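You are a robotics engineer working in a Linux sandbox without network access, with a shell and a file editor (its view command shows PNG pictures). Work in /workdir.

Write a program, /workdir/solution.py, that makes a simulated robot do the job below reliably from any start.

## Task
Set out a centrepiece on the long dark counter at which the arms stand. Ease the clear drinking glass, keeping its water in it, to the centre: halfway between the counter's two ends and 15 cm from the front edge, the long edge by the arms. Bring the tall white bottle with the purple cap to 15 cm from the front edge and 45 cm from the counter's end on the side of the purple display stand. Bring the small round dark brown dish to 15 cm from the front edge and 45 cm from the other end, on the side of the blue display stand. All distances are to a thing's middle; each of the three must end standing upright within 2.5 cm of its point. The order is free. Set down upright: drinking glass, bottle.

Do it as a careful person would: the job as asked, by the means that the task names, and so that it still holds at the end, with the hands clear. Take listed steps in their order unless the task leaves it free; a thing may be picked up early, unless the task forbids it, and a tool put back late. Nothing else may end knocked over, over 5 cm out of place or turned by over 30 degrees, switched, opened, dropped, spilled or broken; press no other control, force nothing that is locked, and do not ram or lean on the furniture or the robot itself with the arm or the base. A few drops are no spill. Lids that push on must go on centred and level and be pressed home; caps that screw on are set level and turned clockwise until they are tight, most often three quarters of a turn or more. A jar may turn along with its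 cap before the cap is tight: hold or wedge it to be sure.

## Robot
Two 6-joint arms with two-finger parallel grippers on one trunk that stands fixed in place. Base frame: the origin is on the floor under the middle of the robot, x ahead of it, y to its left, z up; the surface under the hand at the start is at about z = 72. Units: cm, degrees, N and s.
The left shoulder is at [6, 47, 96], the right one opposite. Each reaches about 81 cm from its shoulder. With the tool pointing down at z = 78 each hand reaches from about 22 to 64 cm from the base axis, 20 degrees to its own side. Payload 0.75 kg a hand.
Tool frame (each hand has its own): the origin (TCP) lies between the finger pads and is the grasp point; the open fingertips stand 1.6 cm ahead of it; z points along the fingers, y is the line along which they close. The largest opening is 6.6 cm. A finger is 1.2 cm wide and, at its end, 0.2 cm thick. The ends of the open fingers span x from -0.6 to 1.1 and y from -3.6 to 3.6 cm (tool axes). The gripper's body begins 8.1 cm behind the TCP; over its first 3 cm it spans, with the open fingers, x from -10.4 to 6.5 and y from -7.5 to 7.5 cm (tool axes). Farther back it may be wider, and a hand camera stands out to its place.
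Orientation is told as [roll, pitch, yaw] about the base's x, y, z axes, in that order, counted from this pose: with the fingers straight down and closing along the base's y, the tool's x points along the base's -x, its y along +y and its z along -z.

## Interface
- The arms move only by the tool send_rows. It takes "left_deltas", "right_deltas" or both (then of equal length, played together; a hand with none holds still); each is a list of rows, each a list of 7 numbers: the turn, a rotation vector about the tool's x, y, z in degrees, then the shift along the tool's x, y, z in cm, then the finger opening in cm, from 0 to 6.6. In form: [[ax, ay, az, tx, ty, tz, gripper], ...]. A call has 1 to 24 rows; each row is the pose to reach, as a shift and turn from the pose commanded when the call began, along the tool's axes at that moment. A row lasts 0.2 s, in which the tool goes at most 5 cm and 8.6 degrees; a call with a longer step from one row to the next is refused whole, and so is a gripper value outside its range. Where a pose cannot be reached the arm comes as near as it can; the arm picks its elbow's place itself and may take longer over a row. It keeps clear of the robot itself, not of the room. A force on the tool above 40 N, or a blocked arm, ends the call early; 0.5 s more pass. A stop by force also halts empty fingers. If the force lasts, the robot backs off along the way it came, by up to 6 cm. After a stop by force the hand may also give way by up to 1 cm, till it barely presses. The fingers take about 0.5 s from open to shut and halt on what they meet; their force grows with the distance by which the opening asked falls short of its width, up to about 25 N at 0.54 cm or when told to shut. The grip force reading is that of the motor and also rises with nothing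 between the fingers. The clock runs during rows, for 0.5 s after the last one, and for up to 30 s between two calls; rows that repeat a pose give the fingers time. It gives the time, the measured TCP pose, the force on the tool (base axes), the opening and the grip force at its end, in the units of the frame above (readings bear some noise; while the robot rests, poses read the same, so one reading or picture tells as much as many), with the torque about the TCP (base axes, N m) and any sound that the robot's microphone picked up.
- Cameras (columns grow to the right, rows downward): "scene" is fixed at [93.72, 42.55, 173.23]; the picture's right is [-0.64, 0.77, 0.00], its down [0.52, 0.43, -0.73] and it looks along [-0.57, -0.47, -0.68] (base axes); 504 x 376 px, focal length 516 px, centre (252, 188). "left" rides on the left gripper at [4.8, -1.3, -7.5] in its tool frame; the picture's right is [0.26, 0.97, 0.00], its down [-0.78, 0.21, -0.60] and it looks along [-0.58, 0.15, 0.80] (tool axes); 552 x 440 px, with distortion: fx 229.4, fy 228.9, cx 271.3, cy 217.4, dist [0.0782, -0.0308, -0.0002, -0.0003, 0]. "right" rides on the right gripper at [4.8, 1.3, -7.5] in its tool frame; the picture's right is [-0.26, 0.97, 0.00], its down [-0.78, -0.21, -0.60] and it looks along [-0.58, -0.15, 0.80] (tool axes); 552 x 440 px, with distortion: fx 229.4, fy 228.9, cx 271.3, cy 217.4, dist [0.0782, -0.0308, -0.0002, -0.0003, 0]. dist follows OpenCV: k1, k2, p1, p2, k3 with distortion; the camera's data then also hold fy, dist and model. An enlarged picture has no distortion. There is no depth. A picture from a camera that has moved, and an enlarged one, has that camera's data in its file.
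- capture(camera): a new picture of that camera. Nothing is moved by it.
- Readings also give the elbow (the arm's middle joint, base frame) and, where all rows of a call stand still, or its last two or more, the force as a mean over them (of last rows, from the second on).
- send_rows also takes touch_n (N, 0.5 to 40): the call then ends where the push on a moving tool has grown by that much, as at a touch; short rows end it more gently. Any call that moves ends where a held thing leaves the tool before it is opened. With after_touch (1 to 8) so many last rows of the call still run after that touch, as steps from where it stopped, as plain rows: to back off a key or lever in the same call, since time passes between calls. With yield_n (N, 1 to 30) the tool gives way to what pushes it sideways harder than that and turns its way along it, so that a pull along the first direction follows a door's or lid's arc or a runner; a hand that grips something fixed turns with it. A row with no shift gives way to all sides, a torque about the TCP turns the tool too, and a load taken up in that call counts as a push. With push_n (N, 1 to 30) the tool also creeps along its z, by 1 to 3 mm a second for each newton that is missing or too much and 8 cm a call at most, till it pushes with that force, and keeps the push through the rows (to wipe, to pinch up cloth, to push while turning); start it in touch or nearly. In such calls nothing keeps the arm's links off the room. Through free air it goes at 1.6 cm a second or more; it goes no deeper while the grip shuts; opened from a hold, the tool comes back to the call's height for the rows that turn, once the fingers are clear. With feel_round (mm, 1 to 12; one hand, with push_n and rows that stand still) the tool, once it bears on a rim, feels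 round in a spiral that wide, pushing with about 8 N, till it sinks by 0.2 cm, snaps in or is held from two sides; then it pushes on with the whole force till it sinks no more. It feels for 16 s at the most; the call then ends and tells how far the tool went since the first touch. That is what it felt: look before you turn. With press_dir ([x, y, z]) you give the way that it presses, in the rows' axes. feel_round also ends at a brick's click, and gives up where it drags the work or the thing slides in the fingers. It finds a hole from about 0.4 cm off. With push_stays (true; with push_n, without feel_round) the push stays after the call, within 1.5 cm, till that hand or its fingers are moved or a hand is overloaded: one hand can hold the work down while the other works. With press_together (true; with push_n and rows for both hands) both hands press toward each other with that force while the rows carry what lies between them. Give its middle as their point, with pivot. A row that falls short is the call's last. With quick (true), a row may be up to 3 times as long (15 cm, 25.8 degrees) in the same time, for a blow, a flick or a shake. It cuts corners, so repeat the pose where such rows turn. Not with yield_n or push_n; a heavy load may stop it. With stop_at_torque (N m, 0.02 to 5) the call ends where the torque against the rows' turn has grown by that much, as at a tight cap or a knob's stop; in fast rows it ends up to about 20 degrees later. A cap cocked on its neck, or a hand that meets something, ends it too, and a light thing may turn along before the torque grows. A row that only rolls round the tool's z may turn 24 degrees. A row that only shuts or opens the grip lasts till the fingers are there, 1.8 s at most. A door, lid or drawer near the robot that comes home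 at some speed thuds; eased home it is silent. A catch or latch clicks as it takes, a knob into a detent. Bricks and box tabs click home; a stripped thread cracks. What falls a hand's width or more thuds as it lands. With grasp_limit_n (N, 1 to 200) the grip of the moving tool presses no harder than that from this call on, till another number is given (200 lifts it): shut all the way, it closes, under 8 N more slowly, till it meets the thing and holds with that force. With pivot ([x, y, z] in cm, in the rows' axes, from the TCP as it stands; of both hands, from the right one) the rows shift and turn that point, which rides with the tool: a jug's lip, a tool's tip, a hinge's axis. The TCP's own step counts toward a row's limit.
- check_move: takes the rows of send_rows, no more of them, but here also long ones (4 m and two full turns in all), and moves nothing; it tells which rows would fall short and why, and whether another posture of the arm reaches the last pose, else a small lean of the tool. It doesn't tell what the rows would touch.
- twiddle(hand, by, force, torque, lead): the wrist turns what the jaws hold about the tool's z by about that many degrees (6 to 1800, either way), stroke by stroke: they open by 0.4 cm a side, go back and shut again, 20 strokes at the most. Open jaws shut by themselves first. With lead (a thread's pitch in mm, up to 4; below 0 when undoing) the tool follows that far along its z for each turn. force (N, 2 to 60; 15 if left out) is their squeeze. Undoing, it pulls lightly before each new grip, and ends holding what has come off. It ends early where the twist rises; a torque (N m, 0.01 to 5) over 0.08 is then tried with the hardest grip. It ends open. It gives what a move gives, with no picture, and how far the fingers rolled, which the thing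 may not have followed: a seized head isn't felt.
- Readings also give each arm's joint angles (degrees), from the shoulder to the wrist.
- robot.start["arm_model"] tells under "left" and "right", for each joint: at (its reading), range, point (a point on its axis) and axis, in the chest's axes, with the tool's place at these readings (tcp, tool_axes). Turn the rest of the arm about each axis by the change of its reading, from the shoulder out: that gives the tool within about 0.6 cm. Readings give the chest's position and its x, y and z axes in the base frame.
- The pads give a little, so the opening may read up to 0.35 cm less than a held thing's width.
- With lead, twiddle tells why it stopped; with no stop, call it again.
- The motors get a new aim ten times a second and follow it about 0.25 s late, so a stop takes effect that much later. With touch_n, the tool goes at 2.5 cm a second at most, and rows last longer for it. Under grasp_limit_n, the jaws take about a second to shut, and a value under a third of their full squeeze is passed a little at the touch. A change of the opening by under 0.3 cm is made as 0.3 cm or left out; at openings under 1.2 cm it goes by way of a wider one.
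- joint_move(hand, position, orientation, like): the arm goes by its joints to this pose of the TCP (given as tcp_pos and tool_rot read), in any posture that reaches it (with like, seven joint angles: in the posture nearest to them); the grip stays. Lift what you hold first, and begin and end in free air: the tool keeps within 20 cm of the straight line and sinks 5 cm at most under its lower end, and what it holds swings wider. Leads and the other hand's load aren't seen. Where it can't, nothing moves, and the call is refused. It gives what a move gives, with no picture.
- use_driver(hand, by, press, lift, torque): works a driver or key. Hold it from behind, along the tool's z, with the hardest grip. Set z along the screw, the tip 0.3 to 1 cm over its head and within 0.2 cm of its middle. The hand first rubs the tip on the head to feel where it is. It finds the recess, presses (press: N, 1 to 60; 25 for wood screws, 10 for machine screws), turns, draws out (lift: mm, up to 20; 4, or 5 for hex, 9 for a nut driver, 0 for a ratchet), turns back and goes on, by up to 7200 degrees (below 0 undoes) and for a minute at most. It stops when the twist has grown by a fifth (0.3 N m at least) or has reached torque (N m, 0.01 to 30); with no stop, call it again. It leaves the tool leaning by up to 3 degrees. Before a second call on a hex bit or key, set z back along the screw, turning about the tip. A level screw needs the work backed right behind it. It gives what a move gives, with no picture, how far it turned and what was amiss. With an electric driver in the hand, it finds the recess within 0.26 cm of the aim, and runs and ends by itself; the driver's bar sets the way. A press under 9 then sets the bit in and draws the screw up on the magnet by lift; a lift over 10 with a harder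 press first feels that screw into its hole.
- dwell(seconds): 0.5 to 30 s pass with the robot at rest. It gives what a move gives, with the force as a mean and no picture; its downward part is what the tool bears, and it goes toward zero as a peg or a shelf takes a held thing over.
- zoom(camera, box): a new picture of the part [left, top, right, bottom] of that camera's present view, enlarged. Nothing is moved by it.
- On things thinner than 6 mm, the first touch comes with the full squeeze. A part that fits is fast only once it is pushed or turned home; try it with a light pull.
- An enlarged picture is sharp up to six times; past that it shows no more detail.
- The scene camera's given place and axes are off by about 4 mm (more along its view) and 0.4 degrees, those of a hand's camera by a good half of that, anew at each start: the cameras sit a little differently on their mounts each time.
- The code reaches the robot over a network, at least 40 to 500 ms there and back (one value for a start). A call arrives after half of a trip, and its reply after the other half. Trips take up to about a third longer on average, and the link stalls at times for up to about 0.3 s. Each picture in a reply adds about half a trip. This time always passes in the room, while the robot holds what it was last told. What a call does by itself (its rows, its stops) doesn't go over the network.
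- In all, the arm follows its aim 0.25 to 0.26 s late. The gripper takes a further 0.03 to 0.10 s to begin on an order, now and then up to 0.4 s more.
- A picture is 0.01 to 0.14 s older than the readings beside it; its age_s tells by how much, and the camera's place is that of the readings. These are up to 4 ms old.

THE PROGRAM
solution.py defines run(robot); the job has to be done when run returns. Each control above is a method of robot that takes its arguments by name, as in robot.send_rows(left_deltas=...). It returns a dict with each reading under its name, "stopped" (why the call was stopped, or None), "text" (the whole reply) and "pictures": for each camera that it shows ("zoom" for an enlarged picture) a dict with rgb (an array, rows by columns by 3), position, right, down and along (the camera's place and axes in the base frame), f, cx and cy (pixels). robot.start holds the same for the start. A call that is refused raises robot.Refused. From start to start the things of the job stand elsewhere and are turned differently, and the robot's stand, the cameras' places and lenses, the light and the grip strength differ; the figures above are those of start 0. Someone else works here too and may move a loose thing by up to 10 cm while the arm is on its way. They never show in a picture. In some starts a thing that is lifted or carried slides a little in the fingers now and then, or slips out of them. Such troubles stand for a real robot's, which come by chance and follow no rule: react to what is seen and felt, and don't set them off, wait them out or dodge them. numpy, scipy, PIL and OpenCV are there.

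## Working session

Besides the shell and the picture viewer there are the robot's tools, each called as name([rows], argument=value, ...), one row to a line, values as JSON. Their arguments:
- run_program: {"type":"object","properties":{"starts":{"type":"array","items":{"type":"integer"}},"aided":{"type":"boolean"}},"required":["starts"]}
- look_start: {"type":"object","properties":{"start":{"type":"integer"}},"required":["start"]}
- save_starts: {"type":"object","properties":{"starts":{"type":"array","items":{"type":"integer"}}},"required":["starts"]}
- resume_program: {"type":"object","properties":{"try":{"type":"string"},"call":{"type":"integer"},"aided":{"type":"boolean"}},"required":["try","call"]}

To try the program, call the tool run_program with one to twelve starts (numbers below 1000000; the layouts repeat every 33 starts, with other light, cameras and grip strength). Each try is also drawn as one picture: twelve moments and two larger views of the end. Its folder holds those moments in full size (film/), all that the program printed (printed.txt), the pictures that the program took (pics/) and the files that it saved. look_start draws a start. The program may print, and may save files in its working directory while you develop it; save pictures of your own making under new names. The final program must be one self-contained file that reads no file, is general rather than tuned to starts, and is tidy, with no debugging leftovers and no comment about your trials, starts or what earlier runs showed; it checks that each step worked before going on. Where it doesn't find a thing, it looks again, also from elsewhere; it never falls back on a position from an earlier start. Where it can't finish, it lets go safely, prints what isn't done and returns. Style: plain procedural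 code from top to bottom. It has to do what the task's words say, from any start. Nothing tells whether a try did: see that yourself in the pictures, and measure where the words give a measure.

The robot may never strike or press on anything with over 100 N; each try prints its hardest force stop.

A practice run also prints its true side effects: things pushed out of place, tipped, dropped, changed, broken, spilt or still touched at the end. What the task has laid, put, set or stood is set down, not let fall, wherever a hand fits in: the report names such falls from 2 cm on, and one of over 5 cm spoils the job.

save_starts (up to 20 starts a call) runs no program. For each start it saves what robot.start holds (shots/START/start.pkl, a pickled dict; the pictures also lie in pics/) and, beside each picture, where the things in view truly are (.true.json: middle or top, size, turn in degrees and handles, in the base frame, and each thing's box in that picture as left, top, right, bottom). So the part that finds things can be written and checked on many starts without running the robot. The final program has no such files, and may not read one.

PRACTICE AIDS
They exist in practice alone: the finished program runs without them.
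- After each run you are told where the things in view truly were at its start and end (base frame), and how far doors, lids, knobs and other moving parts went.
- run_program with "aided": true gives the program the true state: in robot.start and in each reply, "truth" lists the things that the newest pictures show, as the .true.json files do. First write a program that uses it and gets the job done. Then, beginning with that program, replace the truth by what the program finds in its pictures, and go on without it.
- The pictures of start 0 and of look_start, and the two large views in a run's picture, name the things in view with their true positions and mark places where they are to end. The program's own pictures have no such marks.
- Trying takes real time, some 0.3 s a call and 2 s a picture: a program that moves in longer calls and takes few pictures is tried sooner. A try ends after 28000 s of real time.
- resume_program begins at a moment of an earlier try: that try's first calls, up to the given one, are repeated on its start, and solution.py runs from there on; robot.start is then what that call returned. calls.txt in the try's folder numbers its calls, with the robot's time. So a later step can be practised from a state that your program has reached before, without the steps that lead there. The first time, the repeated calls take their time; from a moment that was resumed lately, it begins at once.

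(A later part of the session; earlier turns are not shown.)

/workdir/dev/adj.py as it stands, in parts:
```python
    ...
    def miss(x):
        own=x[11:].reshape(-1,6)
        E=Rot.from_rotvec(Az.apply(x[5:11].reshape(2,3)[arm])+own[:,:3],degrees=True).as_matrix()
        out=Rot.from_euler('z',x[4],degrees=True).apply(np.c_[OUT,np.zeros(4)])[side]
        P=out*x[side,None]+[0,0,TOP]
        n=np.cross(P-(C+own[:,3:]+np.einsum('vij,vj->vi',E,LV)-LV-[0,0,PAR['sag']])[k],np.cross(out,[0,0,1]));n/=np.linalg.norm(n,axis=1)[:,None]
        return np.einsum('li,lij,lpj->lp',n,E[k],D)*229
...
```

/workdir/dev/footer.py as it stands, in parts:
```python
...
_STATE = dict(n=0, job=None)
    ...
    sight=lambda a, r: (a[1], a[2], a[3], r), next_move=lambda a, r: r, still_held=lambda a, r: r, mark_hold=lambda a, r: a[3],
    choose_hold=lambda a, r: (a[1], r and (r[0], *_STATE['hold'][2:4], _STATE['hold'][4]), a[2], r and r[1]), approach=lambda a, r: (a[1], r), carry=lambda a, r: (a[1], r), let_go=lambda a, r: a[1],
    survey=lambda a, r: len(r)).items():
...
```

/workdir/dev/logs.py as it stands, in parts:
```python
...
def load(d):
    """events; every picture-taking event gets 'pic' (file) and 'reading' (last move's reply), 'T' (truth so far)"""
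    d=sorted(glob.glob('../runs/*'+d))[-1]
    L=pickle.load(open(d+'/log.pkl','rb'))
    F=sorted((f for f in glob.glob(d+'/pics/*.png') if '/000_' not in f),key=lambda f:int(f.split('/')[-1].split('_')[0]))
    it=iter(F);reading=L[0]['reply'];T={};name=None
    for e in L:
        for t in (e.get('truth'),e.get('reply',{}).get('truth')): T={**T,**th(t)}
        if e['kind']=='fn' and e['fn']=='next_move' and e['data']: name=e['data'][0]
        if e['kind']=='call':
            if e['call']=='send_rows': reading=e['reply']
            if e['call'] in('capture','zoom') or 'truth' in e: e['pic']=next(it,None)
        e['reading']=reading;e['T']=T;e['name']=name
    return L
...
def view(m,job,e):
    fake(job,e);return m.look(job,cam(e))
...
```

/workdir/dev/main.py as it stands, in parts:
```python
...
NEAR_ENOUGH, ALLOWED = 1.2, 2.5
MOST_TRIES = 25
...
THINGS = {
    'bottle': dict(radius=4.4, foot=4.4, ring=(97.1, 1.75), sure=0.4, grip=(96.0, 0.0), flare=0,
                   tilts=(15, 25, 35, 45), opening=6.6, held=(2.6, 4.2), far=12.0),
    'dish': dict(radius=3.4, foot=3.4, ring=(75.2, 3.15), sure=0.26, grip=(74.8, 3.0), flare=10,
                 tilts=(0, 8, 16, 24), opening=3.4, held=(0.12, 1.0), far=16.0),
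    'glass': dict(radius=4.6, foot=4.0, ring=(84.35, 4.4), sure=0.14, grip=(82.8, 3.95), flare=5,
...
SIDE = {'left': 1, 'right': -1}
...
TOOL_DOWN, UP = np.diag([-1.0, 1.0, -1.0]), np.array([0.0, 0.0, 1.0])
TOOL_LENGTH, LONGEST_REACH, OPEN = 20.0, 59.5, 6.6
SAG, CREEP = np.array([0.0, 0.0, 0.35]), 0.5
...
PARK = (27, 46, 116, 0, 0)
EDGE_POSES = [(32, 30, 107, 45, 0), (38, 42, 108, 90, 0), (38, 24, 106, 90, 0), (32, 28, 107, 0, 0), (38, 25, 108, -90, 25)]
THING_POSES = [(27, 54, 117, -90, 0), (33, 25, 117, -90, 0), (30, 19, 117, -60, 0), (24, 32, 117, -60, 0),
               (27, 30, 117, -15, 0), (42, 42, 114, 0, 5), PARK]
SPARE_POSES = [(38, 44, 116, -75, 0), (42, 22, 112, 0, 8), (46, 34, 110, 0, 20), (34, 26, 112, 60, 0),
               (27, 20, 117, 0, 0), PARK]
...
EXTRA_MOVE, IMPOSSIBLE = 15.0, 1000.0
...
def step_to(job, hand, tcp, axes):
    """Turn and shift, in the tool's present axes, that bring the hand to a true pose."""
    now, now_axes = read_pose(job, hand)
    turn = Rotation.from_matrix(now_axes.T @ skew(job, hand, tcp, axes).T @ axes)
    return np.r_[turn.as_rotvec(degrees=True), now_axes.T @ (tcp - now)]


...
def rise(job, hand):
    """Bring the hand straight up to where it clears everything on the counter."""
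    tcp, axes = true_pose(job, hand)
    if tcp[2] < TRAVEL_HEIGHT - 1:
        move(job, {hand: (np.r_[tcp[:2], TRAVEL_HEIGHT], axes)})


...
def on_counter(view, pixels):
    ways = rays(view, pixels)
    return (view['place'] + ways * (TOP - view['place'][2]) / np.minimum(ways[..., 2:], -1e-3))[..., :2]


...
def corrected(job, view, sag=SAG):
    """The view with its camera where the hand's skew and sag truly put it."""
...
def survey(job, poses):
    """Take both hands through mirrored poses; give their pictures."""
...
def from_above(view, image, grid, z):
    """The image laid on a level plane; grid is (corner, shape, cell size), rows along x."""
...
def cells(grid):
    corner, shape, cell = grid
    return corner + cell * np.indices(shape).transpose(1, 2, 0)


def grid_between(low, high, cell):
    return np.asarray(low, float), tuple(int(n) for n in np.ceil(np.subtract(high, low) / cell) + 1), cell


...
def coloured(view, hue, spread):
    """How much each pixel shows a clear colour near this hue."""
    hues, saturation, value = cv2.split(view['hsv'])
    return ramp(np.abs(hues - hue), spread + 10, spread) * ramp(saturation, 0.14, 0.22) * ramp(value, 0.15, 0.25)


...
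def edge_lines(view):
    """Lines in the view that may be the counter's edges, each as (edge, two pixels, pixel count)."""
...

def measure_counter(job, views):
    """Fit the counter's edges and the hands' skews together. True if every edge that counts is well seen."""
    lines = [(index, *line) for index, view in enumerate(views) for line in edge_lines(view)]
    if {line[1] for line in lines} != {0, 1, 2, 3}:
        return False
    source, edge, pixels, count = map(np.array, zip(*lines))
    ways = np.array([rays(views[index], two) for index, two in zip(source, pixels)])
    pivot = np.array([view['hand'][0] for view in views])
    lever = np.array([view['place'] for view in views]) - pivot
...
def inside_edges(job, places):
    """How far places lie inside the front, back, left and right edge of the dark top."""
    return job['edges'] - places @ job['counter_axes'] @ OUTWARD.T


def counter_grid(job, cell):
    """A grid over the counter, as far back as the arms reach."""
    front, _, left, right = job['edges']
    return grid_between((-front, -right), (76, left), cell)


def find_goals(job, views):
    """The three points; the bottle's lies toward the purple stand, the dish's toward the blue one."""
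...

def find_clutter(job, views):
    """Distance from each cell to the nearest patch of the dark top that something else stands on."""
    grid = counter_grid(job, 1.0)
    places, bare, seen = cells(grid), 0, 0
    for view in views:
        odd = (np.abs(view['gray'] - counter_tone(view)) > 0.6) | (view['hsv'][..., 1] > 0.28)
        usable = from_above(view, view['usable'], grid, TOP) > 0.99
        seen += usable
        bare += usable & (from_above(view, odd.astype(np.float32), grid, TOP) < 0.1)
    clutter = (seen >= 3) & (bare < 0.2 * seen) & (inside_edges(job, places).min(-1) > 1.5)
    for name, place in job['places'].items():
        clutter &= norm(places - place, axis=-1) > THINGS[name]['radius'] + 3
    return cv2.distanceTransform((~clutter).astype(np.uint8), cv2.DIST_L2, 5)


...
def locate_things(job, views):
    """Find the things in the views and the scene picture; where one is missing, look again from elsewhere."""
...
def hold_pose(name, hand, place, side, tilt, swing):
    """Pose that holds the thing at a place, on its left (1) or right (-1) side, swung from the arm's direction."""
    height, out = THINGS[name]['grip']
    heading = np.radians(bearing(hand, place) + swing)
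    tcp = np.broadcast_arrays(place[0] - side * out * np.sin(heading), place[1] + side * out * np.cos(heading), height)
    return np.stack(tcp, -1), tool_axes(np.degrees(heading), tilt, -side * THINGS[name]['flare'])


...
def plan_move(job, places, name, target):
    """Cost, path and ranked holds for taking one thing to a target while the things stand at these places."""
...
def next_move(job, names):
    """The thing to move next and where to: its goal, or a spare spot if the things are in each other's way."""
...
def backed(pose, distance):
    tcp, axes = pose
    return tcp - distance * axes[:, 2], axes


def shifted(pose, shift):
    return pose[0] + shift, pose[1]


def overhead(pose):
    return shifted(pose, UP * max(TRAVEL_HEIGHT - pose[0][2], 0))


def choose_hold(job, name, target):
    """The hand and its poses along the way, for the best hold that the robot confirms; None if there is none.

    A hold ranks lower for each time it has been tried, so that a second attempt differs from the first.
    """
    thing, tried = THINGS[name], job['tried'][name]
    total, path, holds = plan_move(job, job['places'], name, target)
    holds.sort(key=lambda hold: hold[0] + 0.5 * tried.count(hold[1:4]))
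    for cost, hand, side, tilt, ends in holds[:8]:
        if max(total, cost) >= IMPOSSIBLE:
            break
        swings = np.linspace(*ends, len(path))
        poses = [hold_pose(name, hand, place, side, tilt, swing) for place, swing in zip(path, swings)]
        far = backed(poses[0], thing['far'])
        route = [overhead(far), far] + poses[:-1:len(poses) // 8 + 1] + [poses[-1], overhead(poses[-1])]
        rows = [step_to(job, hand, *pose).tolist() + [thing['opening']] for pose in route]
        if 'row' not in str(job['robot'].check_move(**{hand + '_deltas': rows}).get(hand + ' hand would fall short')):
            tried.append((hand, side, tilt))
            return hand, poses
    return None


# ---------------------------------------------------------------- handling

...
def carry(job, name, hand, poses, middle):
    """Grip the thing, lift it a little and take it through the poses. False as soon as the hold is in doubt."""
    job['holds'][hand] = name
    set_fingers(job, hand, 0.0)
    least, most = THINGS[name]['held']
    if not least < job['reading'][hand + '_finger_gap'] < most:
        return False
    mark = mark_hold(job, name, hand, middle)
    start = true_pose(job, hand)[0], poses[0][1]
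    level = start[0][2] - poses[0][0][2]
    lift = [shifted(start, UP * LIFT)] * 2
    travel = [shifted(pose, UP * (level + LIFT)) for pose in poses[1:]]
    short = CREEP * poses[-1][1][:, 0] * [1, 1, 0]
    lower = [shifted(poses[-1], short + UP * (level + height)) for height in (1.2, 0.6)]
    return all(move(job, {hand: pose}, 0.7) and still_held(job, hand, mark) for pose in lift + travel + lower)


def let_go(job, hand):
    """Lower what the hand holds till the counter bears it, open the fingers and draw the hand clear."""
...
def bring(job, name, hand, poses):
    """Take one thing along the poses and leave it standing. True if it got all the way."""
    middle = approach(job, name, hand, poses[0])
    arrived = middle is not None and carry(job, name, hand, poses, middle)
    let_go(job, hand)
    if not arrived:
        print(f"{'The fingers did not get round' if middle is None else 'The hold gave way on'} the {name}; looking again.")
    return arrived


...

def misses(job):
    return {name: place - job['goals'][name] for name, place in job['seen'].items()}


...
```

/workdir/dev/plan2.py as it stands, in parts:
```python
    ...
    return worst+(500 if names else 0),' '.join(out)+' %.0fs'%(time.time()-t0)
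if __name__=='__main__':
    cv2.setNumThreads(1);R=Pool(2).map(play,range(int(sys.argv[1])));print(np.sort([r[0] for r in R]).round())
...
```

View /workdir/runs/008_start14/film.png

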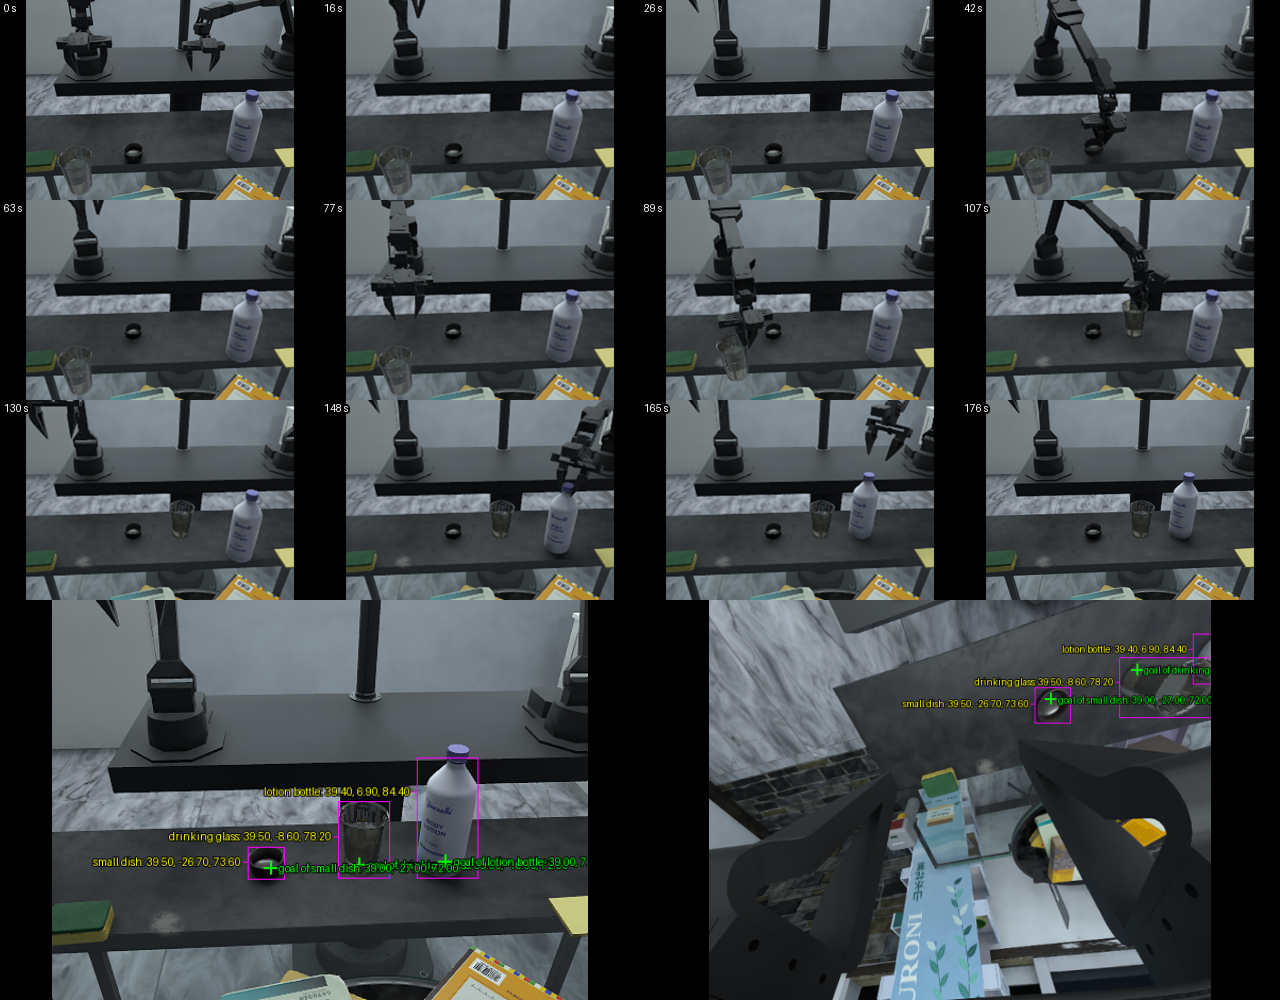

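```bash
cd /workdir/dev; cat > mg1.py <<'EOF'
from logs import *
import main as m,sys
from multiprocessing import Pool
np.set_printoptions(precision=1,suppress=True,linewidth=250)
def work(d):
    L=load(d[8:]);job={}
    e=[e for e in L if e['kind']=='fn' and e['fn']=='measure_counter'][-1];job.update(e['data'])
    ev=[x for x in L if x['kind']=='call' and x['call']=='capture' and x['n']<=e['n']]
    V=[view(m,job,x) for x in ev];C=[m.corrected(job,v) for v in V]
    front, back, left, right = job['edges']
    behind = m.grid_between((back, -right), (back + 40, left), 1.0)
    p,b=[sum(m.from_above(v,m.coloured(v,h,20)*v['usable'],behind,72) for v in C).sum(0) for h in(280,195)];a=np.arange(len(p))-right
    n=np.zeros(4,int)
    for v,c in zip(V,C):
        for k in {ed for ed,px,cnt in m.edge_lines(v) if np.abs(m.inside_edges(job,m.on_counter(c,px))[:,ed]).max()<1.5}: n[k]+=1
    cl=[x for x in L if x['kind']=='fn' and x['fn']=='find_clutter'][0]['data'];P=m.cells(m.counter_grid(job,1.0))[cl==0]
    k,lab,st,cen=cv2.connectedComponentsWithStats((cl==0).astype(np.uint8))
    blobs=' '.join('%d@(%d,%d)'%(s[4],c[1],c[0]-62) for s,c in zip(st[1:],cen[1:]))
    return '%s views %d purple %.0f@%.0f blue %.0f@%.0f edges %s n %s skew %s %s clutter %s'%(d[8:],len(V),p.sum(),p@a/p.sum(),b.sum(),b@a/b.sum(),job['edges'],n,*job['skew'].values(),blobs)
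if __name__=='__main__':
    cv2.setNumThreads(1)
    for s in Pool(2).map(work,sorted(glob.glob('../runs/'+sys.argv[1]+'*'))): print(s)
EOF
python mg1.py 009
```

```text
009_start67 views 24 purple 543@38 blue 12203@-32 edges [-24.2  54.1  52.3  72.6] n [21 16 10  6] skew [-0.2  2.8  4.4] [ 2.1 -1.5 -3.3] clutter 23@(26,-45) 30@(27,40) 24@(27,54)
009_start69 views 24 purple 582@49 blue 17000@-15 edges [-24.   54.   62.1  62.5] n [20 22  8  9] skew [2.  0.5 1. ] [2.7 1.7 3.1] clutter 29@(27,-46) 24@(27,40) 20@(27,54)
009_start70 views 24 purple 755@41 blue 14774@-29 edges [-24.   54.   52.5  71.8] n [22 20 10  6] skew [-1.8  2.2  0.5] [-2.9  1.2 -1.4] clutter 21@(27,-45) 30@(27,40) 33@(27,54)
009_start71 views 24 purple 935@43 blue 9371@-31 edges [-19.3  49.   57.   67.5] n [18 22 10  6] skew [2.  0.6 0.5] [ 3.1 -0.9  0.8] clutter 29@(27,40) 23@(26,54) 12@(26,-45)
009_start72 views 24 purple 962@43 blue 12072@-29 edges [-24.5  54.4  57.9  67.2] n [22 22  9  8] skew [-4.9 -2.8  0.4] [ 0.5 -1.5 -3.6] clutter 1@(27,-52) 24@(27,40) 20@(27,53)
009_start73 views 24 purple 1347@47 blue 7008@-40 edges [-28.9  58.9  62.4  62.6] n [21 15 10  8] skew [3.1 1.4 3.6] [ 0.5 -0.9  0.9] clutter 21@(27,-45) 27@(27,41) 28@(27,54)
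009_start76 views 24 purple 600@35 blue 12048@-30 edges [-28.8  58.6  51.2  72.7] n [24 18 11  6] skew [ 4.7  4.9 -0.7] [ 5.6  0.8 -0.3] clutter 21@(26,55) 1@(27,-48) 13@(28,-43) 22@(26,41)
009_start78 views 24 purple 1133@34 blue 6503@-46 edges [-24.3  54.3  52.7  72.2] n [22 22 10  7] skew [-1.7 -1.   2.4] [-2.1 -0.1  3.4] clutter 34@(26,-47) 26@(27,40) 26@(27,54)
009_start81 views 24 purple 639@37 blue 12030@-33 edges [-24.   53.9  52.1  72.2] n [19 17 10  7] skew [2.9 1.  2.8] [-1.2  1.4 -3.2] clutter 34@(27,41) 30@(27,54)
009_start82 views 24 purple 462@44 blue 16092@-14 edges [-24.4  54.1  62.2  62.2] n [19 20  8  8] skew [-1.1 -0.2  1.4] [ 2.3 -0.5  0.4] clutter 32@(26,-46) 29@(27,40) 22@(27,53)
009_start83 views 24 purple 756@40 blue 10143@-27 edges [-24.1  54.2  62.5  61.8] n [20 16  8  7] skew [-0.4  1.  -2.8] [-4.6 -1.4  2. ] clutter 4@(27,-51) 1@(26,-48) 5@(27,-43) 27@(27,39) 24@(27,54)
009_start85 views 24 purple 805@38 blue 7634@-42 edges [-24.2  54.1  52.4  72.2] n [22 22 10  6] skew [-1.2  1.1  0.9] [ 2.2  0.6 -1.9] clutter 20@(26,-44) 34@(27,40) 26@(27,54)
```

```bash
cd /workdir/dev; python - <<'EOF'
s=open('main.py').read()
def rep(a,b):
    global s
    assert s.count(a)==1,a
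    s=s.replace(a,b)
i=s.index('def choose_hold(');j=s.index('# ---------------------------------------------------------------- handling')
s=s[:i]+'''def choose_hold(job, name, target):
    """The best hold (hand, side, tilt) that the robot confirms, and its poses along the way; None if there is none.

    A hold ranks lower for each time it has failed, so that a second attempt differs from the first.
    """
    thing = THINGS[name]
    total, path, holds = plan_move(job, job['places'], name, target)
    holds.sort(key=lambda hold: hold[0] + 0.5 * job['failed'][name].count(hold[1:4]))
    for cost, hand, side, tilt, ends in holds:
        if max(total, cost) >= IMPOSSIBLE:
            break
        swings = np.linspace(*ends, len(path))
        poses = [hold_pose(name, hand, place, side, tilt, swing) for place, swing in zip(path, swings)]
        far = backed(poses[0], thing['far'])
        route = [overhead(far), far] + poses[:-1:len(poses) // 8 + 1] + [poses[-1], overhead(poses[-1])]
        rows = [step_to(job, hand, *pose).tolist() + [thing['opening']] for pose in route]
        verdict = job['robot'].check_move(**{hand + '_deltas': rows})
        if 'row' not in str(verdict.get(hand + ' hand would fall short')):
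            return (hand, side, tilt), poses
    return None, None


'''+s[j:]
rep('''    short = CREEP * poses[-1][1][:, 0] * [1, 1, 0]
    lower = [shifted(poses[-1], short + UP * (level + height)) for height in (1.2, 0.6)]
''','''    allowance = np.r_[CREEP * poses[-1][1][:2, 0] - job['drift'][name][hand], level]
    lower = [shifted(poses[-1], allowance + UP * height) for height in (1.2, 0.6)]
''')
rep('''    if not arrived:
        print(f"{'The fingers did not get round' if middle is None else 'The hold gave way on'} the {name}; looking again.")
''','''    if middle is None:
        print(f'The fingers did not get round the {name}; looking again.')
    elif not arrived:
        print(f'The {name} shifted in the fingers and was set down; looking again.')
''')
i=s.index('def misses(job)')
s=s[:i]+'''def miss(job, name):
    return norm(job['seen'][name] - job['goals'][name])


def take_stock(job):
    """Measure the counter and find the things, their goals and what else stands there. True if that worked."""
    for hand in SIDE:
        rise(job, hand)
    views = survey(job, EDGE_POSES + THING_POSES)
    if not measure_counter(job, views):
        views += survey(job, SPARE_POSES + EDGE_POSES + [PARK])
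        if not measure_counter(job, views):
            print("The counter's edges were not found.")
            return False
    locate_things(job, views)
    views = [corrected(job, view) for view in views]
    job['goals'], job['clutter'] = find_goals(job, views), find_clutter(job, views)
    return True


def set_out(job):
    """Move things and look again until all three stand at their goals, or nothing more can be done."""
    placings, stuck = dict.fromkeys(THINGS, 0), set()
    while True:
        names = [name for name in job['seen']
                 if name not in stuck and placings[name] + len(job['failed'][name]) < MOST_TRIES
                 and miss(job, name) > min(NEAR_ENOUGH + 0.2 * placings[name], ALLOWED - 0.3)]
        if not names:
            return
        name, target = next_move(job, names)
        hold, poses = choose_hold(job, name, target)
        if hold is None:
            stuck.add(name)
            continue
        stuck.clear()
        hand = hold[0]
        arrived = bring(job, name, hand, poses)
        locate_things(job, survey(job, THING_POSES))
        if not arrived:
            job['failed'][name].append(hold)
            continue
        placings[name] += 1
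        if name in job['seen'] and norm(job['seen'][name] - target) < 4:
            job['drift'][name][hand] += 0.7 * (job['seen'][name] - target)


def run(robot):
    job = dict(robot=robot, reading=robot.start, places={}, seen={}, goals={},
               skew={hand: np.zeros(3) for hand in SIDE}, opening=dict.fromkeys(SIDE, OPEN), holds=dict.fromkeys(SIDE),
               failed={name: [] for name in THINGS},
               drift={name: {hand: np.zeros(2) for hand in SIDE} for name in THINGS})
    try:
        if take_stock(job):
            set_out(job)
    except robot.Refused as refusal:
        print('The robot refused a call:', refusal)
        for hand in SIDE:
            let_go(job, hand)
    for name in THINGS:
        if name in job['seen'] and job['goals']:
            verdict = 'Done' if miss(job, name) < ALLOWED else 'Not done'
            print(f'{verdict}: the {name} stands {miss(job, name):.1f} cm from its point.')
        else:
            print(f'Not done: the {name} was not seen standing on the counter.')
'''
open('main.py','w').write(s)
f=open('footer.py').read()
f=f.replace("(a[1], r and (r[0], *_STATE['hold'][2:4], _STATE['hold'][4]), a[2], r and r[1])","(a[1], r[0] and (*r[0], _STATE['hold'][4]), a[2], r[1])")
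open('footer.py','w').write(f)
EOF
awk 'length>120{print FILENAME": "FNR": "length}' main.py; python -m pyflakes main.py 2>&1 | head; cat main.py footer.py > ../solution.py
```

```text
main.py: 54: 124
main.py: 77: 124
main.py: 325: 121
main.py: 351: 121
main.py: 397: 121
main.py: 443: 122
main.py: 542: 122
main.py: 557: 121
python3.13: No module named pyflakes
```

run_program(starts=[99,101,104,107,108,110,112,113,114,116,117,118], aided=true)

```text
start 99: the program ran to its end; ended at 256 s after 282 calls; force stops 0; side effects: none; picture: runs/011_start99/film.png
truly, at the start (base frame, cm): drinking glass middle [34.0, -54.8, 78.2], turned -102.0 degrees; table top top [59.8, -10.0, 72.0], turned -90.0 degrees; lotion bottle middle [29.2, 1.9, 84.4], turned 170.0 degrees; small dish middle [35.8, -40.2, 73.6], turned 27.0 degrees; ink pad middle [53.4, 44.0, 72.7], turned -90.0 degrees; barcode scanner middle [57.5, -67.5, 81.6], turned -90.0 degrees; sponge middle [53.0, -57.0, 73.6]; ink pad lid middle [60.8, 44.0, 72.3], turned to 178.0 degrees (shut 0.0, open 178.0); slip pad middle [54.8, 30.0, 72.4], turned 2.0 degrees; rubber stamp middle [68.0, 46.0, 75.9], turned -80.0 degrees
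truly, at the end (base frame, cm): drinking glass middle [39.2, -10.4, 78.2], turned -32.0 degrees; table top top [59.8, -10.0, 72.0], turned -90.0 degrees; lotion bottle middle [39.0, 7.6, 84.4], turned -178.0 degrees; small dish middle [39.1, -27.4, 73.6], turned 67.0 degrees; bottle cap middle [39.0, 7.6, 96.3], turned -178.0 degrees
truly, parts that move: ink pad lid turns from 0 (shut) to 178 (open) degrees: 178 at the start, 178 to 178 on the way, 178 at the end; barcode scanner trigger turns from 0 (shut) to 12 (open) degrees: -0 at the start, -0 to -0 on the way, -0 at the end; back half of the highland journeys paperback turns from 0 (shut) to 178 (open) degrees: -0 at the start, -0 to -0 on the way, -0 at the end; back half of the hundred years paperback turns from 0 (shut) to 178 (open) degrees: -0 at the start, -0 to -0 on the way, -0 at the end; back half of the business basics paperback turns from 0 (shut) to 178 (open) degrees: -0 at the start, -0 to -0 on the way, -0 at the end; front half of the school diaries paperback turns from 0 (shut) to 178 (open) degrees: -0 at the start, -0 to -0 on the way, -0 at the end; back half of the world letters paperback turns from 0 (shut) to 178 (open) degrees: -0 at the start, -0 to -0 on the way, -0 at the end
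The fingers did not get round the dish; looking again.
Done: the bottle stands 0.1 cm from its point.
Done: the dish stands 1.1 cm from its point.
Done: the glass stands 0.3 cm from its point.

start 101: the program ran to its end; ended at 390 s after 403 calls; force stops 0; side effects: none; picture: runs/011_start101/film.png
truly, at the start (base frame, cm): drinking glass middle [36.6, -23.4, 78.2], turned -83.0 degrees; table top top [64.7, 0.0, 72.0], turned -90.0 degrees; lotion bottle middle [42.8, 43.6, 84.4], turned 169.0 degrees; small dish middle [44.0, -10.3, 73.6], turned 76.0 degrees; bottle cap middle [42.8, 43.6, 96.3], turned 169.0 degrees; sponge middle [58.0, -47.0, 73.6]
truly, at the end (base frame, cm): drinking glass middle [45.3, 0.2, 78.2], turned -52.0 degrees; table top top [64.7, 0.0, 72.0], turned -90.0 degrees; lotion bottle middle [45.1, 17.3, 84.4], turned 140.0 degrees; small dish middle [44.2, -17.4, 73.6], turned 111.0 degrees; bottle cap middle [45.1, 17.3, 96.3], turned 140.0 degrees
truly, parts that move: barcode scanner trigger turns from 0 (shut) to 12 (open) degrees: -0 at the start, -0 to -0 on the way, -0 at the end; ink pad lid turns from 0 (shut) to 178 (open) degrees: 178 at the start, 178 to 178 on the way, 178 at the end; back half of the highland journeys paperback turns from 0 (shut) to 178 (open) degrees: -0 at the start, -0 to -0 on the way, -0 at the end; back half of the hundred years paperback turns from 0 (shut) to 178 (open) degrees: -0 at the start, -0 to -0 on the way, -0 at the end; back half of the business basics paperback turns from 0 (shut) to 178 (open) degrees: -0 at the start, -0 to -0 on the way, -0 at the end; back half of the writing handbook hardback turns from 0 (shut) to 178 (open) degrees: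 -0 at the start, -0 to -0 on the way, -0 at the end; back half of the world letters paperback turns from 0 (shut) to 178 (open) degrees: -0 at the start, -0 to -0 on the way, -0 at the end; front half of the old prose paperback turns from 0 (shut) to 178 (open) degrees: -0 at the start, -0 to -0 on the way, -0 at the end
The glass shifted in the fingers and was set down; looking again.
The glass shifted in the fingers and was set down; looking again.
Done: the bottle stands 1.0 cm from its point.
Done: the dish stands 0.4 cm from its point.
Done: the glass stands 1.2 cm from its point.

start 104: the program ran to its end; ended at 372 s after 296 calls; force stops 0; side effects: none; picture: runs/011_start104/film.png
truly, at the start (base frame, cm): drinking glass middle [48.8, -39.9, 78.2], turned -80.0 degrees; table top top [54.7, -5.0, 72.0], turned -90.0 degrees; lotion bottle middle [38.6, 32.5, 84.4], turned 9.0 degrees; small dish middle [41.1, -18.2, 73.6], turned 171.0 degrees; bottle cap middle [38.6, 32.5, 96.3], turned 9.0 degrees; slip pad middle [49.8, 35.0, 72.4], turned 2.0 degrees; sponge middle [48.0, -52.0, 73.6]; barcode scanner middle [52.5, -62.5, 81.6], turned -90.0 degrees
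truly, at the end (base frame, cm): drinking glass middle [35.2, -4.3, 78.2], turned -25.0 degrees; table top top [54.7, -5.0, 72.0], turned -90.0 degrees; lotion bottle middle [34.3, 12.1, 84.4], turned -16.0 degrees; small dish middle [34.6, -22.6, 73.6], turned -179.0 degrees; bottle cap middle [34.3, 12.1, 96.3], turned -16.0 degrees; barcode scanner trigger middle [49.1, -62.5, 84.5], turned to -0.0 degrees (shut 0.0, open 12.0); barcode scanner middle [52.5, -62.5, 81.6], turned -90.0 degrees
truly, parts that move: barcode scanner trigger turns from 0 (shut) to 12 (open) degrees: -0 at the start, -0 to -0 on the way, -0 at the end; ink pad lid turns from 0 (shut) to 178 (open) degrees: 178 at the start, 178 to 178 on the way, 178 at the end; back half of the hundred years paperback turns from 0 (shut) to 178 (open) degrees: -0 at the start, -0 to -0 on the way, -0 at the end; back half of the business basics paperback turns from 0 (shut) to 178 (open) degrees: -0 at the start, -0 to -0 on the way, -0 at the end; front half of the school diaries paperback turns from 0 (shut) to 178 (open) degrees: -0 at the start, -0 to -0 on the way, -0 at the end; back half of the highland journeys paperback turns from 0 (shut) to 178 (open) degrees: -0 at the start, -0 to -0 on the way, -0 at the end; back half of the writing handbook hardback turns from 0 (shut) to 178 (open) degrees: -0 at the start, -0 to -0 on the way, -0 at the end; back half of the world letters paperback turns from 0 (shut) to 178 (open) degrees: -0 at the start, -0 to -0 on the way, -0 at the end
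The glass shifted in the fingers and was set down; looking again.
Done: the bottle stands 0.3 cm from its point.
Done: the dish stands 0.5 cm from its point.
Done: the glass stands 1.4 cm from its point.

start 107: the program ran to its end; ended at 296 s after 259 calls; force stops 0; side effects: none; picture: runs/011_start107/film.png
truly, at the start (base frame, cm): drinking glass middle [33.1, -61.0, 78.2], turned -175.0 degrees; table top top [54.7, -5.0, 72.0], turned -90.0 degrees; lotion bottle middle [23.9, 15.9, 84.4], turned -114.0 degrees; small dish middle [31.8, -35.0, 73.6], turned 35.0 degrees; bottle cap middle [23.9, 15.9, 96.3], turned -114.0 degrees; barcode scanner middle [52.5, -62.5, 81.6], turned -90.0 degrees; sponge middle [48.0, -52.0, 73.6]
truly, at the end (base frame, cm): drinking glass middle [34.1, -5.5, 78.2], turned -84.0 degrees; table top top [54.7, -5.0, 72.0], turned -90.0 degrees; lotion bottle middle [34.2, 12.0, 84.4], turned -104.0 degrees; small dish middle [33.7, -22.7, 73.6], turned 65.0 degrees; bottle cap middle [34.2, 12.0, 96.4], turned -104.0 degrees; barcode scanner trigger middle [49.1, -62.5, 84.5], turned to -0.0 degrees (shut 0.0, open 12.0); barcode scanner middle [52.5, -62.5, 81.6], turned -90.0 degrees
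truly, parts that move: barcode scanner trigger turns from 0 (shut) to 12 (open) degrees: -0 at the start, -0 to -0 on the way, -0 at the end; ink pad lid turns from 0 (shut) to 178 (open) degrees: 178 at the start, 178 to 178 on the way, 178 at the end; back half of the hundred years paperback turns from 0 (shut) to 178 (open) degrees: -0 at the start, -0 to -0 on the way, -0 at the end; back half of the business basics paperback turns from 0 (shut) to 178 (open) degrees: -0 at the start, -0 to -0 on the way, -0 at the end; front half of the school diaries paperback turns from 0 (shut) to 178 (open) degrees: -0 at the start, -0 to -0 on the way, -0 at the end; back half of the writing handbook hardback turns from 0 (shut) to 178 (open) degrees: -0 at the start, -0 to -0 on the way, -0 at the end; back half of the highland journeys paperback turns from 0 (shut) to 178 (open) degrees: -0 at the start, -0 to -0 on the way, -0 at the end; back half of the world letters paperback turns from 0 (shut) to 178 (open) degrees: -0 at the start, -0 to -0 on the way, -0 at the end
Done: the bottle stands 0.4 cm from its point.
Done: the dish stands 1.4 cm from its point.
Done: the glass stands 0.6 cm from its point.

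start 108: the program ran to its end; ended at 229 s after 285 calls; force stops 0; side effects: none; picture: runs/011_start108/film.png
truly, at the start (base frame, cm): drinking glass middle [42.3, -41.6, 78.2], turned 16.0 degrees; table top top [54.8, -10.0, 72.0], turned -90.0 degrees; lotion bottle middle [23.6, 18.5, 84.4], turned 62.0 degrees; small dish middle [23.7, -40.0, 73.6], turned -19.0 degrees; bottle cap middle [23.6, 18.5, 96.3], turned 62.0 degrees; sponge middle [48.0, -57.0, 73.6]; barcode scanner middle [52.5, -67.5, 81.6], turned -90.0 degrees; slip pad middle [49.8, 30.0, 72.4], turned 2.0 degrees
truly, at the end (base frame, cm): drinking glass middle [34.0, -9.3, 78.2], turned 53.0 degrees; table top top [54.8, -10.0, 72.0], turned -90.0 degrees; lotion bottle middle [33.8, 7.2, 84.4], turned 66.0 degrees; small dish middle [33.5, -27.4, 73.6], turned 29.0 degrees; barcode scanner trigger middle [49.1, -67.5, 84.5], turned to -0.0 degrees (shut 0.0, open 12.0); bottle cap middle [33.8, 7.2, 96.3], turned 66.0 degrees; barcode scanner middle [52.5, -67.5, 81.6], turned -90.0 degrees
truly, parts that move: ink pad lid turns from 0 (shut) to 178 (open) degrees: 178 at the start, 178 to 178 on the way, 178 at the end; barcode scanner trigger turns from 0 (shut) to 12 (open) degrees: -0 at the start, -0 to -0 on the way, -0 at the end; back half of the hundred years paperback turns from 0 (shut) to 178 (open) degrees: -0 at the start, -0 to -0 on the way, -0 at the end; back half of the business basics paperback turns from 0 (shut) to 178 (open) degrees: -0 at the start, -0 to -0 on the way, -0 at the end; front half of the school diaries paperback turns from 0 (shut) to 178 (open) degrees: -0 at the start, -0 to -0 on the way, -0 at the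 end; back half of the highland journeys paperback turns from 0 (shut) to 178 (open) degrees: -0 at the start, -0 to -0 on the way, -0 at the end
The fingers did not get round the dish; looking again.
Done: the bottle stands 0.7 cm from its point.
Done: the dish stands 1.0 cm from its point.
Done: the glass stands 0.2 cm from its point.

start 110: the program ran to its end; ended at 190 s after 228 calls; force stops 0; side effects: none; picture: runs/011_start110/film.png
truly, at the start (base frame, cm): drinking glass middle [49.5, -35.6, 78.2], turned 91.0 degrees; table top top [64.7, -10.0, 72.0], turned -90.0 degrees; lotion bottle middle [38.7, 9.0, 84.4], turned 71.0 degrees; small dish middle [38.2, -39.5, 73.6], turned 112.0 degrees; bottle cap middle [38.7, 9.0, 96.3], turned 71.0 degrees; barcode scanner trigger middle [59.1, -67.5, 84.5], turned to -0.0 degrees (shut 0.0, open 12.0); sponge middle [58.0, -57.0, 73.6]; barcode scanner middle [62.5, -67.5, 81.6], turned -90.0 degrees
truly, at the end (base frame, cm): drinking glass middle [44.4, -9.9, 78.2], turned 122.0 degrees; table top top [64.7, -10.0, 72.0], turned -90.0 degrees; lotion bottle middle [44.6, 6.0, 84.4], turned 73.0 degrees; small dish middle [43.5, -28.1, 73.6], turned 139.0 degrees
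truly, parts that move: barcode scanner trigger turns from 0 (shut) to 12 (open) degrees: -0 at the start, -0 to -0 on the way, -0 at the end; back half of the hundred years paperback turns from 0 (shut) to 178 (open) degrees: -0 at the start, -0 to -0 on the way, -0 at the end; back half of the business basics paperback turns from 0 (shut) to 178 (open) degrees: -0 at the start, -0 to -0 on the way, -0 at the end; front half of the school diaries paperback turns from 0 (shut) to 178 (open) degrees: -0 at the start, -0 to -0 on the way, -0 at the end; back half of the highland journeys paperback turns from 0 (shut) to 178 (open) degrees: -0 at the start, -0 to -0 on the way, -0 at the end; back half of the world letters paperback turns from 0 (shut) to 178 (open) degrees: -0 at the start, -0 to -0 on the way, -0 at the end
Done: the bottle stands 1.4 cm from its point.
Done: the dish stands 0.9 cm from its point.
Done: the glass stands 0.5 cm from its point.

start 112: the program ran to its end; ended at 191 s after 251 calls; force stops 0; side effects: none; picture: runs/011_start112/film.png
truly, at the start (base frame, cm): drinking glass middle [38.5, -52.3, 78.2], turned 130.0 degrees; table top top [59.8, -5.0, 72.0], turned -90.0 degrees; lotion bottle middle [34.7, 21.8, 84.4], turned 37.0 degrees; small dish middle [30.0, -35.1, 73.6], turned -98.0 degrees; bottle cap middle [34.7, 21.8, 96.3], turned 37.0 degrees; barcode scanner trigger middle [54.1, -62.5, 84.5], turned to -0.0 degrees (shut 0.0, open 12.0); sponge middle [53.0, -52.0, 73.6]; barcode scanner middle [57.5, -62.5, 81.6], turned -90.0 degrees
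truly, at the end (base frame, cm): drinking glass middle [38.9, -5.2, 78.2], turned -177.0 degrees; table top top [59.8, -5.0, 72.0], turned -90.0 degrees; lotion bottle middle [38.6, 12.1, 84.4], turned 32.0 degrees; small dish middle [38.3, -22.7, 73.6], turned -71.0 degrees; bottle cap middle [38.6, 12.1, 96.3], turned 32.0 degrees; barcode scanner trigger middle [54.1, -62.5, 84.5], turned to -0.0 degrees (shut 0.0, open 12.0)
truly, parts that move: barcode scanner trigger turns from 0 (shut) to 12 (open) degrees: -0 at the start, -0 to -0 on the way, -0 at the end; ink pad lid turns from 0 (shut) to 178 (open) degrees: 178 at the start, 178 to 178 on the way, 178 at the end; back half of the hundred years paperback turns from 0 (shut) to 178 (open) degrees: -0 at the start, -0 to -0 on the way, -0 at the end; back half of the business basics paperback turns from 0 (shut) to 178 (open) degrees: -0 at the start, -0 to -0 on the way, -0 at the end; back half of the highland journeys paperback turns from 0 (shut) to 178 (open) degrees: -0 at the start, -0 to -0 on the way, -0 at the end; front half of the school diaries paperback turns from 0 (shut) to 178 (open) degrees: -0 at the start, -0 to -0 on the way, -0 at the end
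Done: the bottle stands 1.0 cm from its point.
Done: the dish stands 1.3 cm from its point.
Done: the glass stands 0.4 cm from its point.

start 113: the program ran to its end; ended at 258 s after 241 calls; force stops 0; side effects: none; picture: runs/011_start113/film.png
truly, at the start (base frame, cm): drinking glass middle [62.8, -41.9, 78.2], turned -83.0 degrees; table top top [59.7, -10.0, 72.0], turned -90.0 degrees; lotion bottle middle [51.7, 10.4, 84.4], turned 150.0 degrees; small dish middle [50.8, -26.3, 73.6], turned 64.0 degrees; bottle cap middle [51.7, 10.4, 96.3], turned 150.0 degrees; sponge middle [53.0, -57.0, 73.6]
truly, at the end (base frame, cm): drinking glass middle [38.8, -9.4, 78.2], turned -43.0 degrees; table top top [59.7, -10.0, 72.0], turned -90.0 degrees; lotion bottle middle [38.8, 7.3, 84.4], turned 137.0 degrees; small dish middle [38.5, -26.8, 73.6], turned 59.0 degrees; bottle cap middle [38.8, 7.3, 96.3], turned 137.0 degrees
truly, parts that move: barcode scanner trigger turns from 0 (shut) to 12 (open) degrees: -0 at the start, -0 to -0 on the way, -0 at the end; ink pad lid turns from 0 (shut) to 178 (open) degrees: 178 at the start, 178 to 178 on the way, 178 at the end; back half of the hundred years paperback turns from 0 (shut) to 178 (open) degrees: -0 at the start, -0 to -0 on the way, -0 at the end; back half of the business basics paperback turns from 0 (shut) to 178 (open) degrees: -0 at the start, -0 to -0 on the way, -0 at the end; front half of the school diaries paperback turns from 0 (shut) to 178 (open) degrees: -0 at the start, -0 to -0 on the way, -0 at the end; back half of the highland journeys paperback turns from 0 (shut) to 178 (open) degrees: -0 at the start, -0 to -0 on the way, -0 at the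 end; back half of the world letters paperback turns from 0 (shut) to 178 (open) degrees: -0 at the start, -0 to -0 on the way, -0 at the end; back half of the writing handbook hardback turns from 0 (shut) to 178 (open) degrees: -0 at the start, -0 to -0 on the way, -0 at the end
Done: the bottle stands 0.4 cm from its point.
Done: the dish stands 0.5 cm from its point.
Done: the glass stands 0.5 cm from its point.

start 114: the program ran to its end; ended at 221 s after 234 calls; force stops 0; side effects: none; picture: runs/011_start114/film.png
truly, at the start (base frame, cm): drinking glass middle [45.2, -43.1, 78.2], turned 70.0 degrees; table top top [59.8, -10.0, 72.0], turned -90.0 degrees; lotion bottle middle [31.9, 11.0, 84.4], turned 163.0 degrees; small dish middle [42.9, -30.4, 73.6], turned 7.0 degrees; bottle cap middle [31.9, 11.0, 96.3], turned 163.0 degrees; slip pad middle [54.8, 30.0, 72.4], turned 2.0 degrees; sponge middle [53.0, -57.0, 73.6]
truly, at the end (base frame, cm): drinking glass middle [39.4, -9.6, 78.2], turned 121.0 degrees; table top top [59.8, -10.0, 72.0], turned -90.0 degrees; lotion bottle middle [38.6, 7.2, 84.4], turned 167.0 degrees; small dish middle [39.1, -27.1, 73.6], turned 3.0 degrees; bottle cap middle [38.6, 7.2, 96.3], turned 167.0 degrees
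truly, parts that move: barcode scanner trigger turns from 0 (shut) to 12 (open) degrees: -0 at the start, -0 to -0 on the way, -0 at the end; ink pad lid turns from 0 (shut) to 178 (open) degrees: 178 at the start, 178 to 178 on the way, 178 at the end; back half of the hundred years paperback turns from 0 (shut) to 178 (open) degrees: -0 at the start, -0 to -0 on the way, -0 at the end; back half of the business basics paperback turns from 0 (shut) to 178 (open) degrees: -0 at the start, -0 to -0 on the way, -0 at the end; front half of the school diaries paperback turns from 0 (shut) to 178 (open) degrees: -0 at the start, -0 to -0 on the way, -0 at the end; back half of the writing handbook hardback turns from 0 (shut) to 178 (open) degrees: -0 at the start, -0 to -0 on the way, -0 at the end; back half of the highland journeys paperback turns from 0 (shut) to 178 (open) degrees: -0 at the start, -0 to -0 on the way, -0 at the end; back half of the world letters paperback turns from 0 (shut) to 178 (open) degrees: -0 at the start, -0 to -0 on the way, -0 at the end
Done: the bottle stands 1.1 cm from its point.
Done: the dish stands 0.7 cm from its point.
Done: the glass stands 0.5 cm from its point.

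start 116: the program ran to its end; ended at 197 s after 245 calls; force stops 0; side effects: none; picture: runs/011_start116/film.png
truly, at the start (base frame, cm): drinking glass middle [42.2, -43.1, 78.2], turned 95.0 degrees; table top top [59.7, 0.0, 72.0], turned -90.0 degrees; lotion bottle middle [49.9, 25.7, 84.4], turned -18.0 degrees; small dish middle [33.0, -11.1, 73.6], turned -51.0 degrees; bottle cap middle [49.9, 25.7, 96.3], turned -18.0 degrees
truly, at the end (base frame, cm): drinking glass middle [38.8, 1.6, 78.2], turned 143.0 degrees; table top top [59.7, 0.0, 72.0], turned -90.0 degrees; lotion bottle middle [39.7, 17.6, 84.4], turned -32.0 degrees; small dish middle [38.4, -16.9, 73.6], turned -64.0 degrees; bottle cap middle [39.6, 17.6, 96.4], turned -32.0 degrees; barcode scanner trigger middle [54.1, -57.5, 84.5], turned to -0.0 degrees (shut 0.0, open 12.0); barcode scanner middle [57.5, -57.5, 81.6], turned -90.0 degrees
truly, parts that move: barcode scanner trigger turns from 0 (shut) to 12 (open) degrees: -0 at the start, -0 to -0 on the way, -0 at the end; ink pad lid turns from 0 (shut) to 178 (open) degrees: 178 at the start, 178 to 178 on the way, 178 at the end; back half of the hundred years paperback turns from 0 (shut) to 178 (open) degrees: -0 at the start, -0 to -0 on the way, -0 at the end; back half of the business basics paperback turns from 0 (shut) to 178 (open) degrees: -0 at the start, -0 to -0 on the way, -0 at the end; front half of the school diaries paperback turns from 0 (shut) to 178 (open) degrees: -0 at the start, -0 to -0 on the way, -0 at the end; back half of the writing handbook hardback turns from 0 (shut) to 178 (open) degrees: -0 at the start, -0 to -0 on the way, -0 at the end; back half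 of the highland journeys paperback turns from 0 (shut) to 178 (open) degrees: -0 at the start, -0 to -0 on the way, -0 at the end; back half of the world letters paperback turns from 0 (shut) to 178 (open) degrees: -0 at the start, -0 to -0 on the way, -0 at the end
Done: the bottle stands 0.1 cm from its point.
Done: the dish stands 1.0 cm from its point.
Done: the glass stands 1.1 cm from its point.

start 117: the program ran to its end; ended at 348 s after 341 calls; force stops 0; side effects: none; picture: runs/011_start117/film.png
truly, at the start (base frame, cm): drinking glass middle [37.1, -22.1, 78.2], turned -173.0 degrees; table top top [59.7, 0.0, 72.0], turned -90.0 degrees; lotion bottle middle [28.7, 27.4, 84.4], turned 78.0 degrees; small dish middle [30.0, -10.0, 73.6], turned -97.0 degrees; bottle cap middle [28.7, 27.4, 96.3], turned 78.0 degrees
truly, at the end (base frame, cm): drinking glass middle [39.2, -0.7, 78.2], turned -163.0 degrees; lotion bottle middle [38.8, 17.0, 84.4], turned 66.0 degrees; small dish middle [39.7, -17.1, 73.6], turned -46.0 degrees; bottle cap middle [38.8, 17.0, 96.3], turned 66.0 degrees; barcode scanner trigger middle [54.1, -57.5, 84.5], turned to -0.0 degrees (shut 0.0, open 12.0); barcode scanner middle [57.5, -57.5, 81.6], turned -90.0 degrees
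truly, parts that move: barcode scanner trigger turns from 0 (shut) to 12 (open) degrees: -0 at the start, -0 to -0 on the way, -0 at the end; ink pad lid turns from 0 (shut) to 178 (open) degrees: 178 at the start, 178 to 178 on the way, 178 at the end; back half of the hundred years paperback turns from 0 (shut) to 178 (open) degrees: -0 at the start, -0 to -0 on the way, -0 at the end; back half of the business basics paperback turns from 0 (shut) to 178 (open) degrees: -0 at the start, -0 to -0 on the way, -0 at the end; front half of the school diaries paperback turns from 0 (shut) to 178 (open) degrees: -0 at the start, -0 to -0 on the way, -0 at the end; back half of the highland journeys paperback turns from 0 (shut) to 178 (open) degrees: -0 at the start, -0 to -0 on the way, -0 at the end; back half of the world letters paperback turns from 0 (shut) to 178 (open) degrees: -0 at the start, -0 to -0 on the way, -0 at the end; back half of the writing handbook hardback turns from 0 (shut) to 178 (open) degrees: -0 at the start, -0 to -0 on the way, -0 at the end
The glass shifted in the fingers and was set down; looking again.
Done: the bottle stands 1.0 cm from its point.
Done: the dish stands 0.3 cm from its point.
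Done: the glass stands 0.6 cm from its point.

start 118: the program ran to its end; ended at 196 s after 238 calls; force stops 0; side effects: none; picture: runs/011_start118/film.png
truly, at the start (base frame, cm): drinking glass middle [36.9, -45.2, 78.2], turned -135.0 degrees; table top top [59.8, -10.0, 72.0], turned -90.0 degrees; lotion bottle middle [29.6, 5.8, 84.4], turned 140.0 degrees; small dish middle [35.2, -25.8, 73.6], turned 82.0 degrees; bottle cap middle [29.6, 5.8, 96.3], turned 140.0 degrees; sponge middle [53.0, -57.0, 73.6]
truly, at the end (base frame, cm): drinking glass middle [39.6, -9.7, 78.2], turned -85.0 degrees; table top top [59.8, -10.0, 72.0], turned -90.0 degrees; lotion bottle middle [39.1, 8.5, 84.4], turned 150.0 degrees; small dish middle [39.4, -27.6, 73.6], turned 90.0 degrees; bottle cap middle [39.1, 8.5, 96.3], turned 150.0 degrees
truly, parts that move: barcode scanner trigger turns from 0 (shut) to 12 (open) degrees: -0 at the start, -0 to -0 on the way, -0 at the end; ink pad lid turns from 0 (shut) to 178 (open) degrees: 178 at the start, 178 to 178 on the way, 178 at the end; back half of the hundred years paperback turns from 0 (shut) to 178 (open) degrees: -0 at the start, -0 to -0 on the way, -0 at the end; back half of the business basics paperback turns from 0 (shut) to 178 (open) degrees: -0 at the start, -0 to -0 on the way, -0 at the end; back half of the writing handbook hardback turns from 0 (shut) to 178 (open) degrees: -0 at the start, -0 to -0 on the way, -0 at the end; back half of the highland journeys paperback turns from 0 (shut) to 178 (open) degrees: -0 at the start, -0 to -0 on the way, -0 at the end; front half of the school diaries paperback turns from 0 (shut) to 178 (open) degrees: -0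 at the start, -0 to -0 on the way, -0 at the end; back half of the world letters paperback turns from 0 (shut) to 178 (open) degrees: -0 at the start, -0 to -0 on the way, -0 at the end
Done: the bottle stands 0.8 cm from its point.
Done: the dish stands 0.5 cm from its point.
Done: the glass stands 0.6 cm from its point.
```

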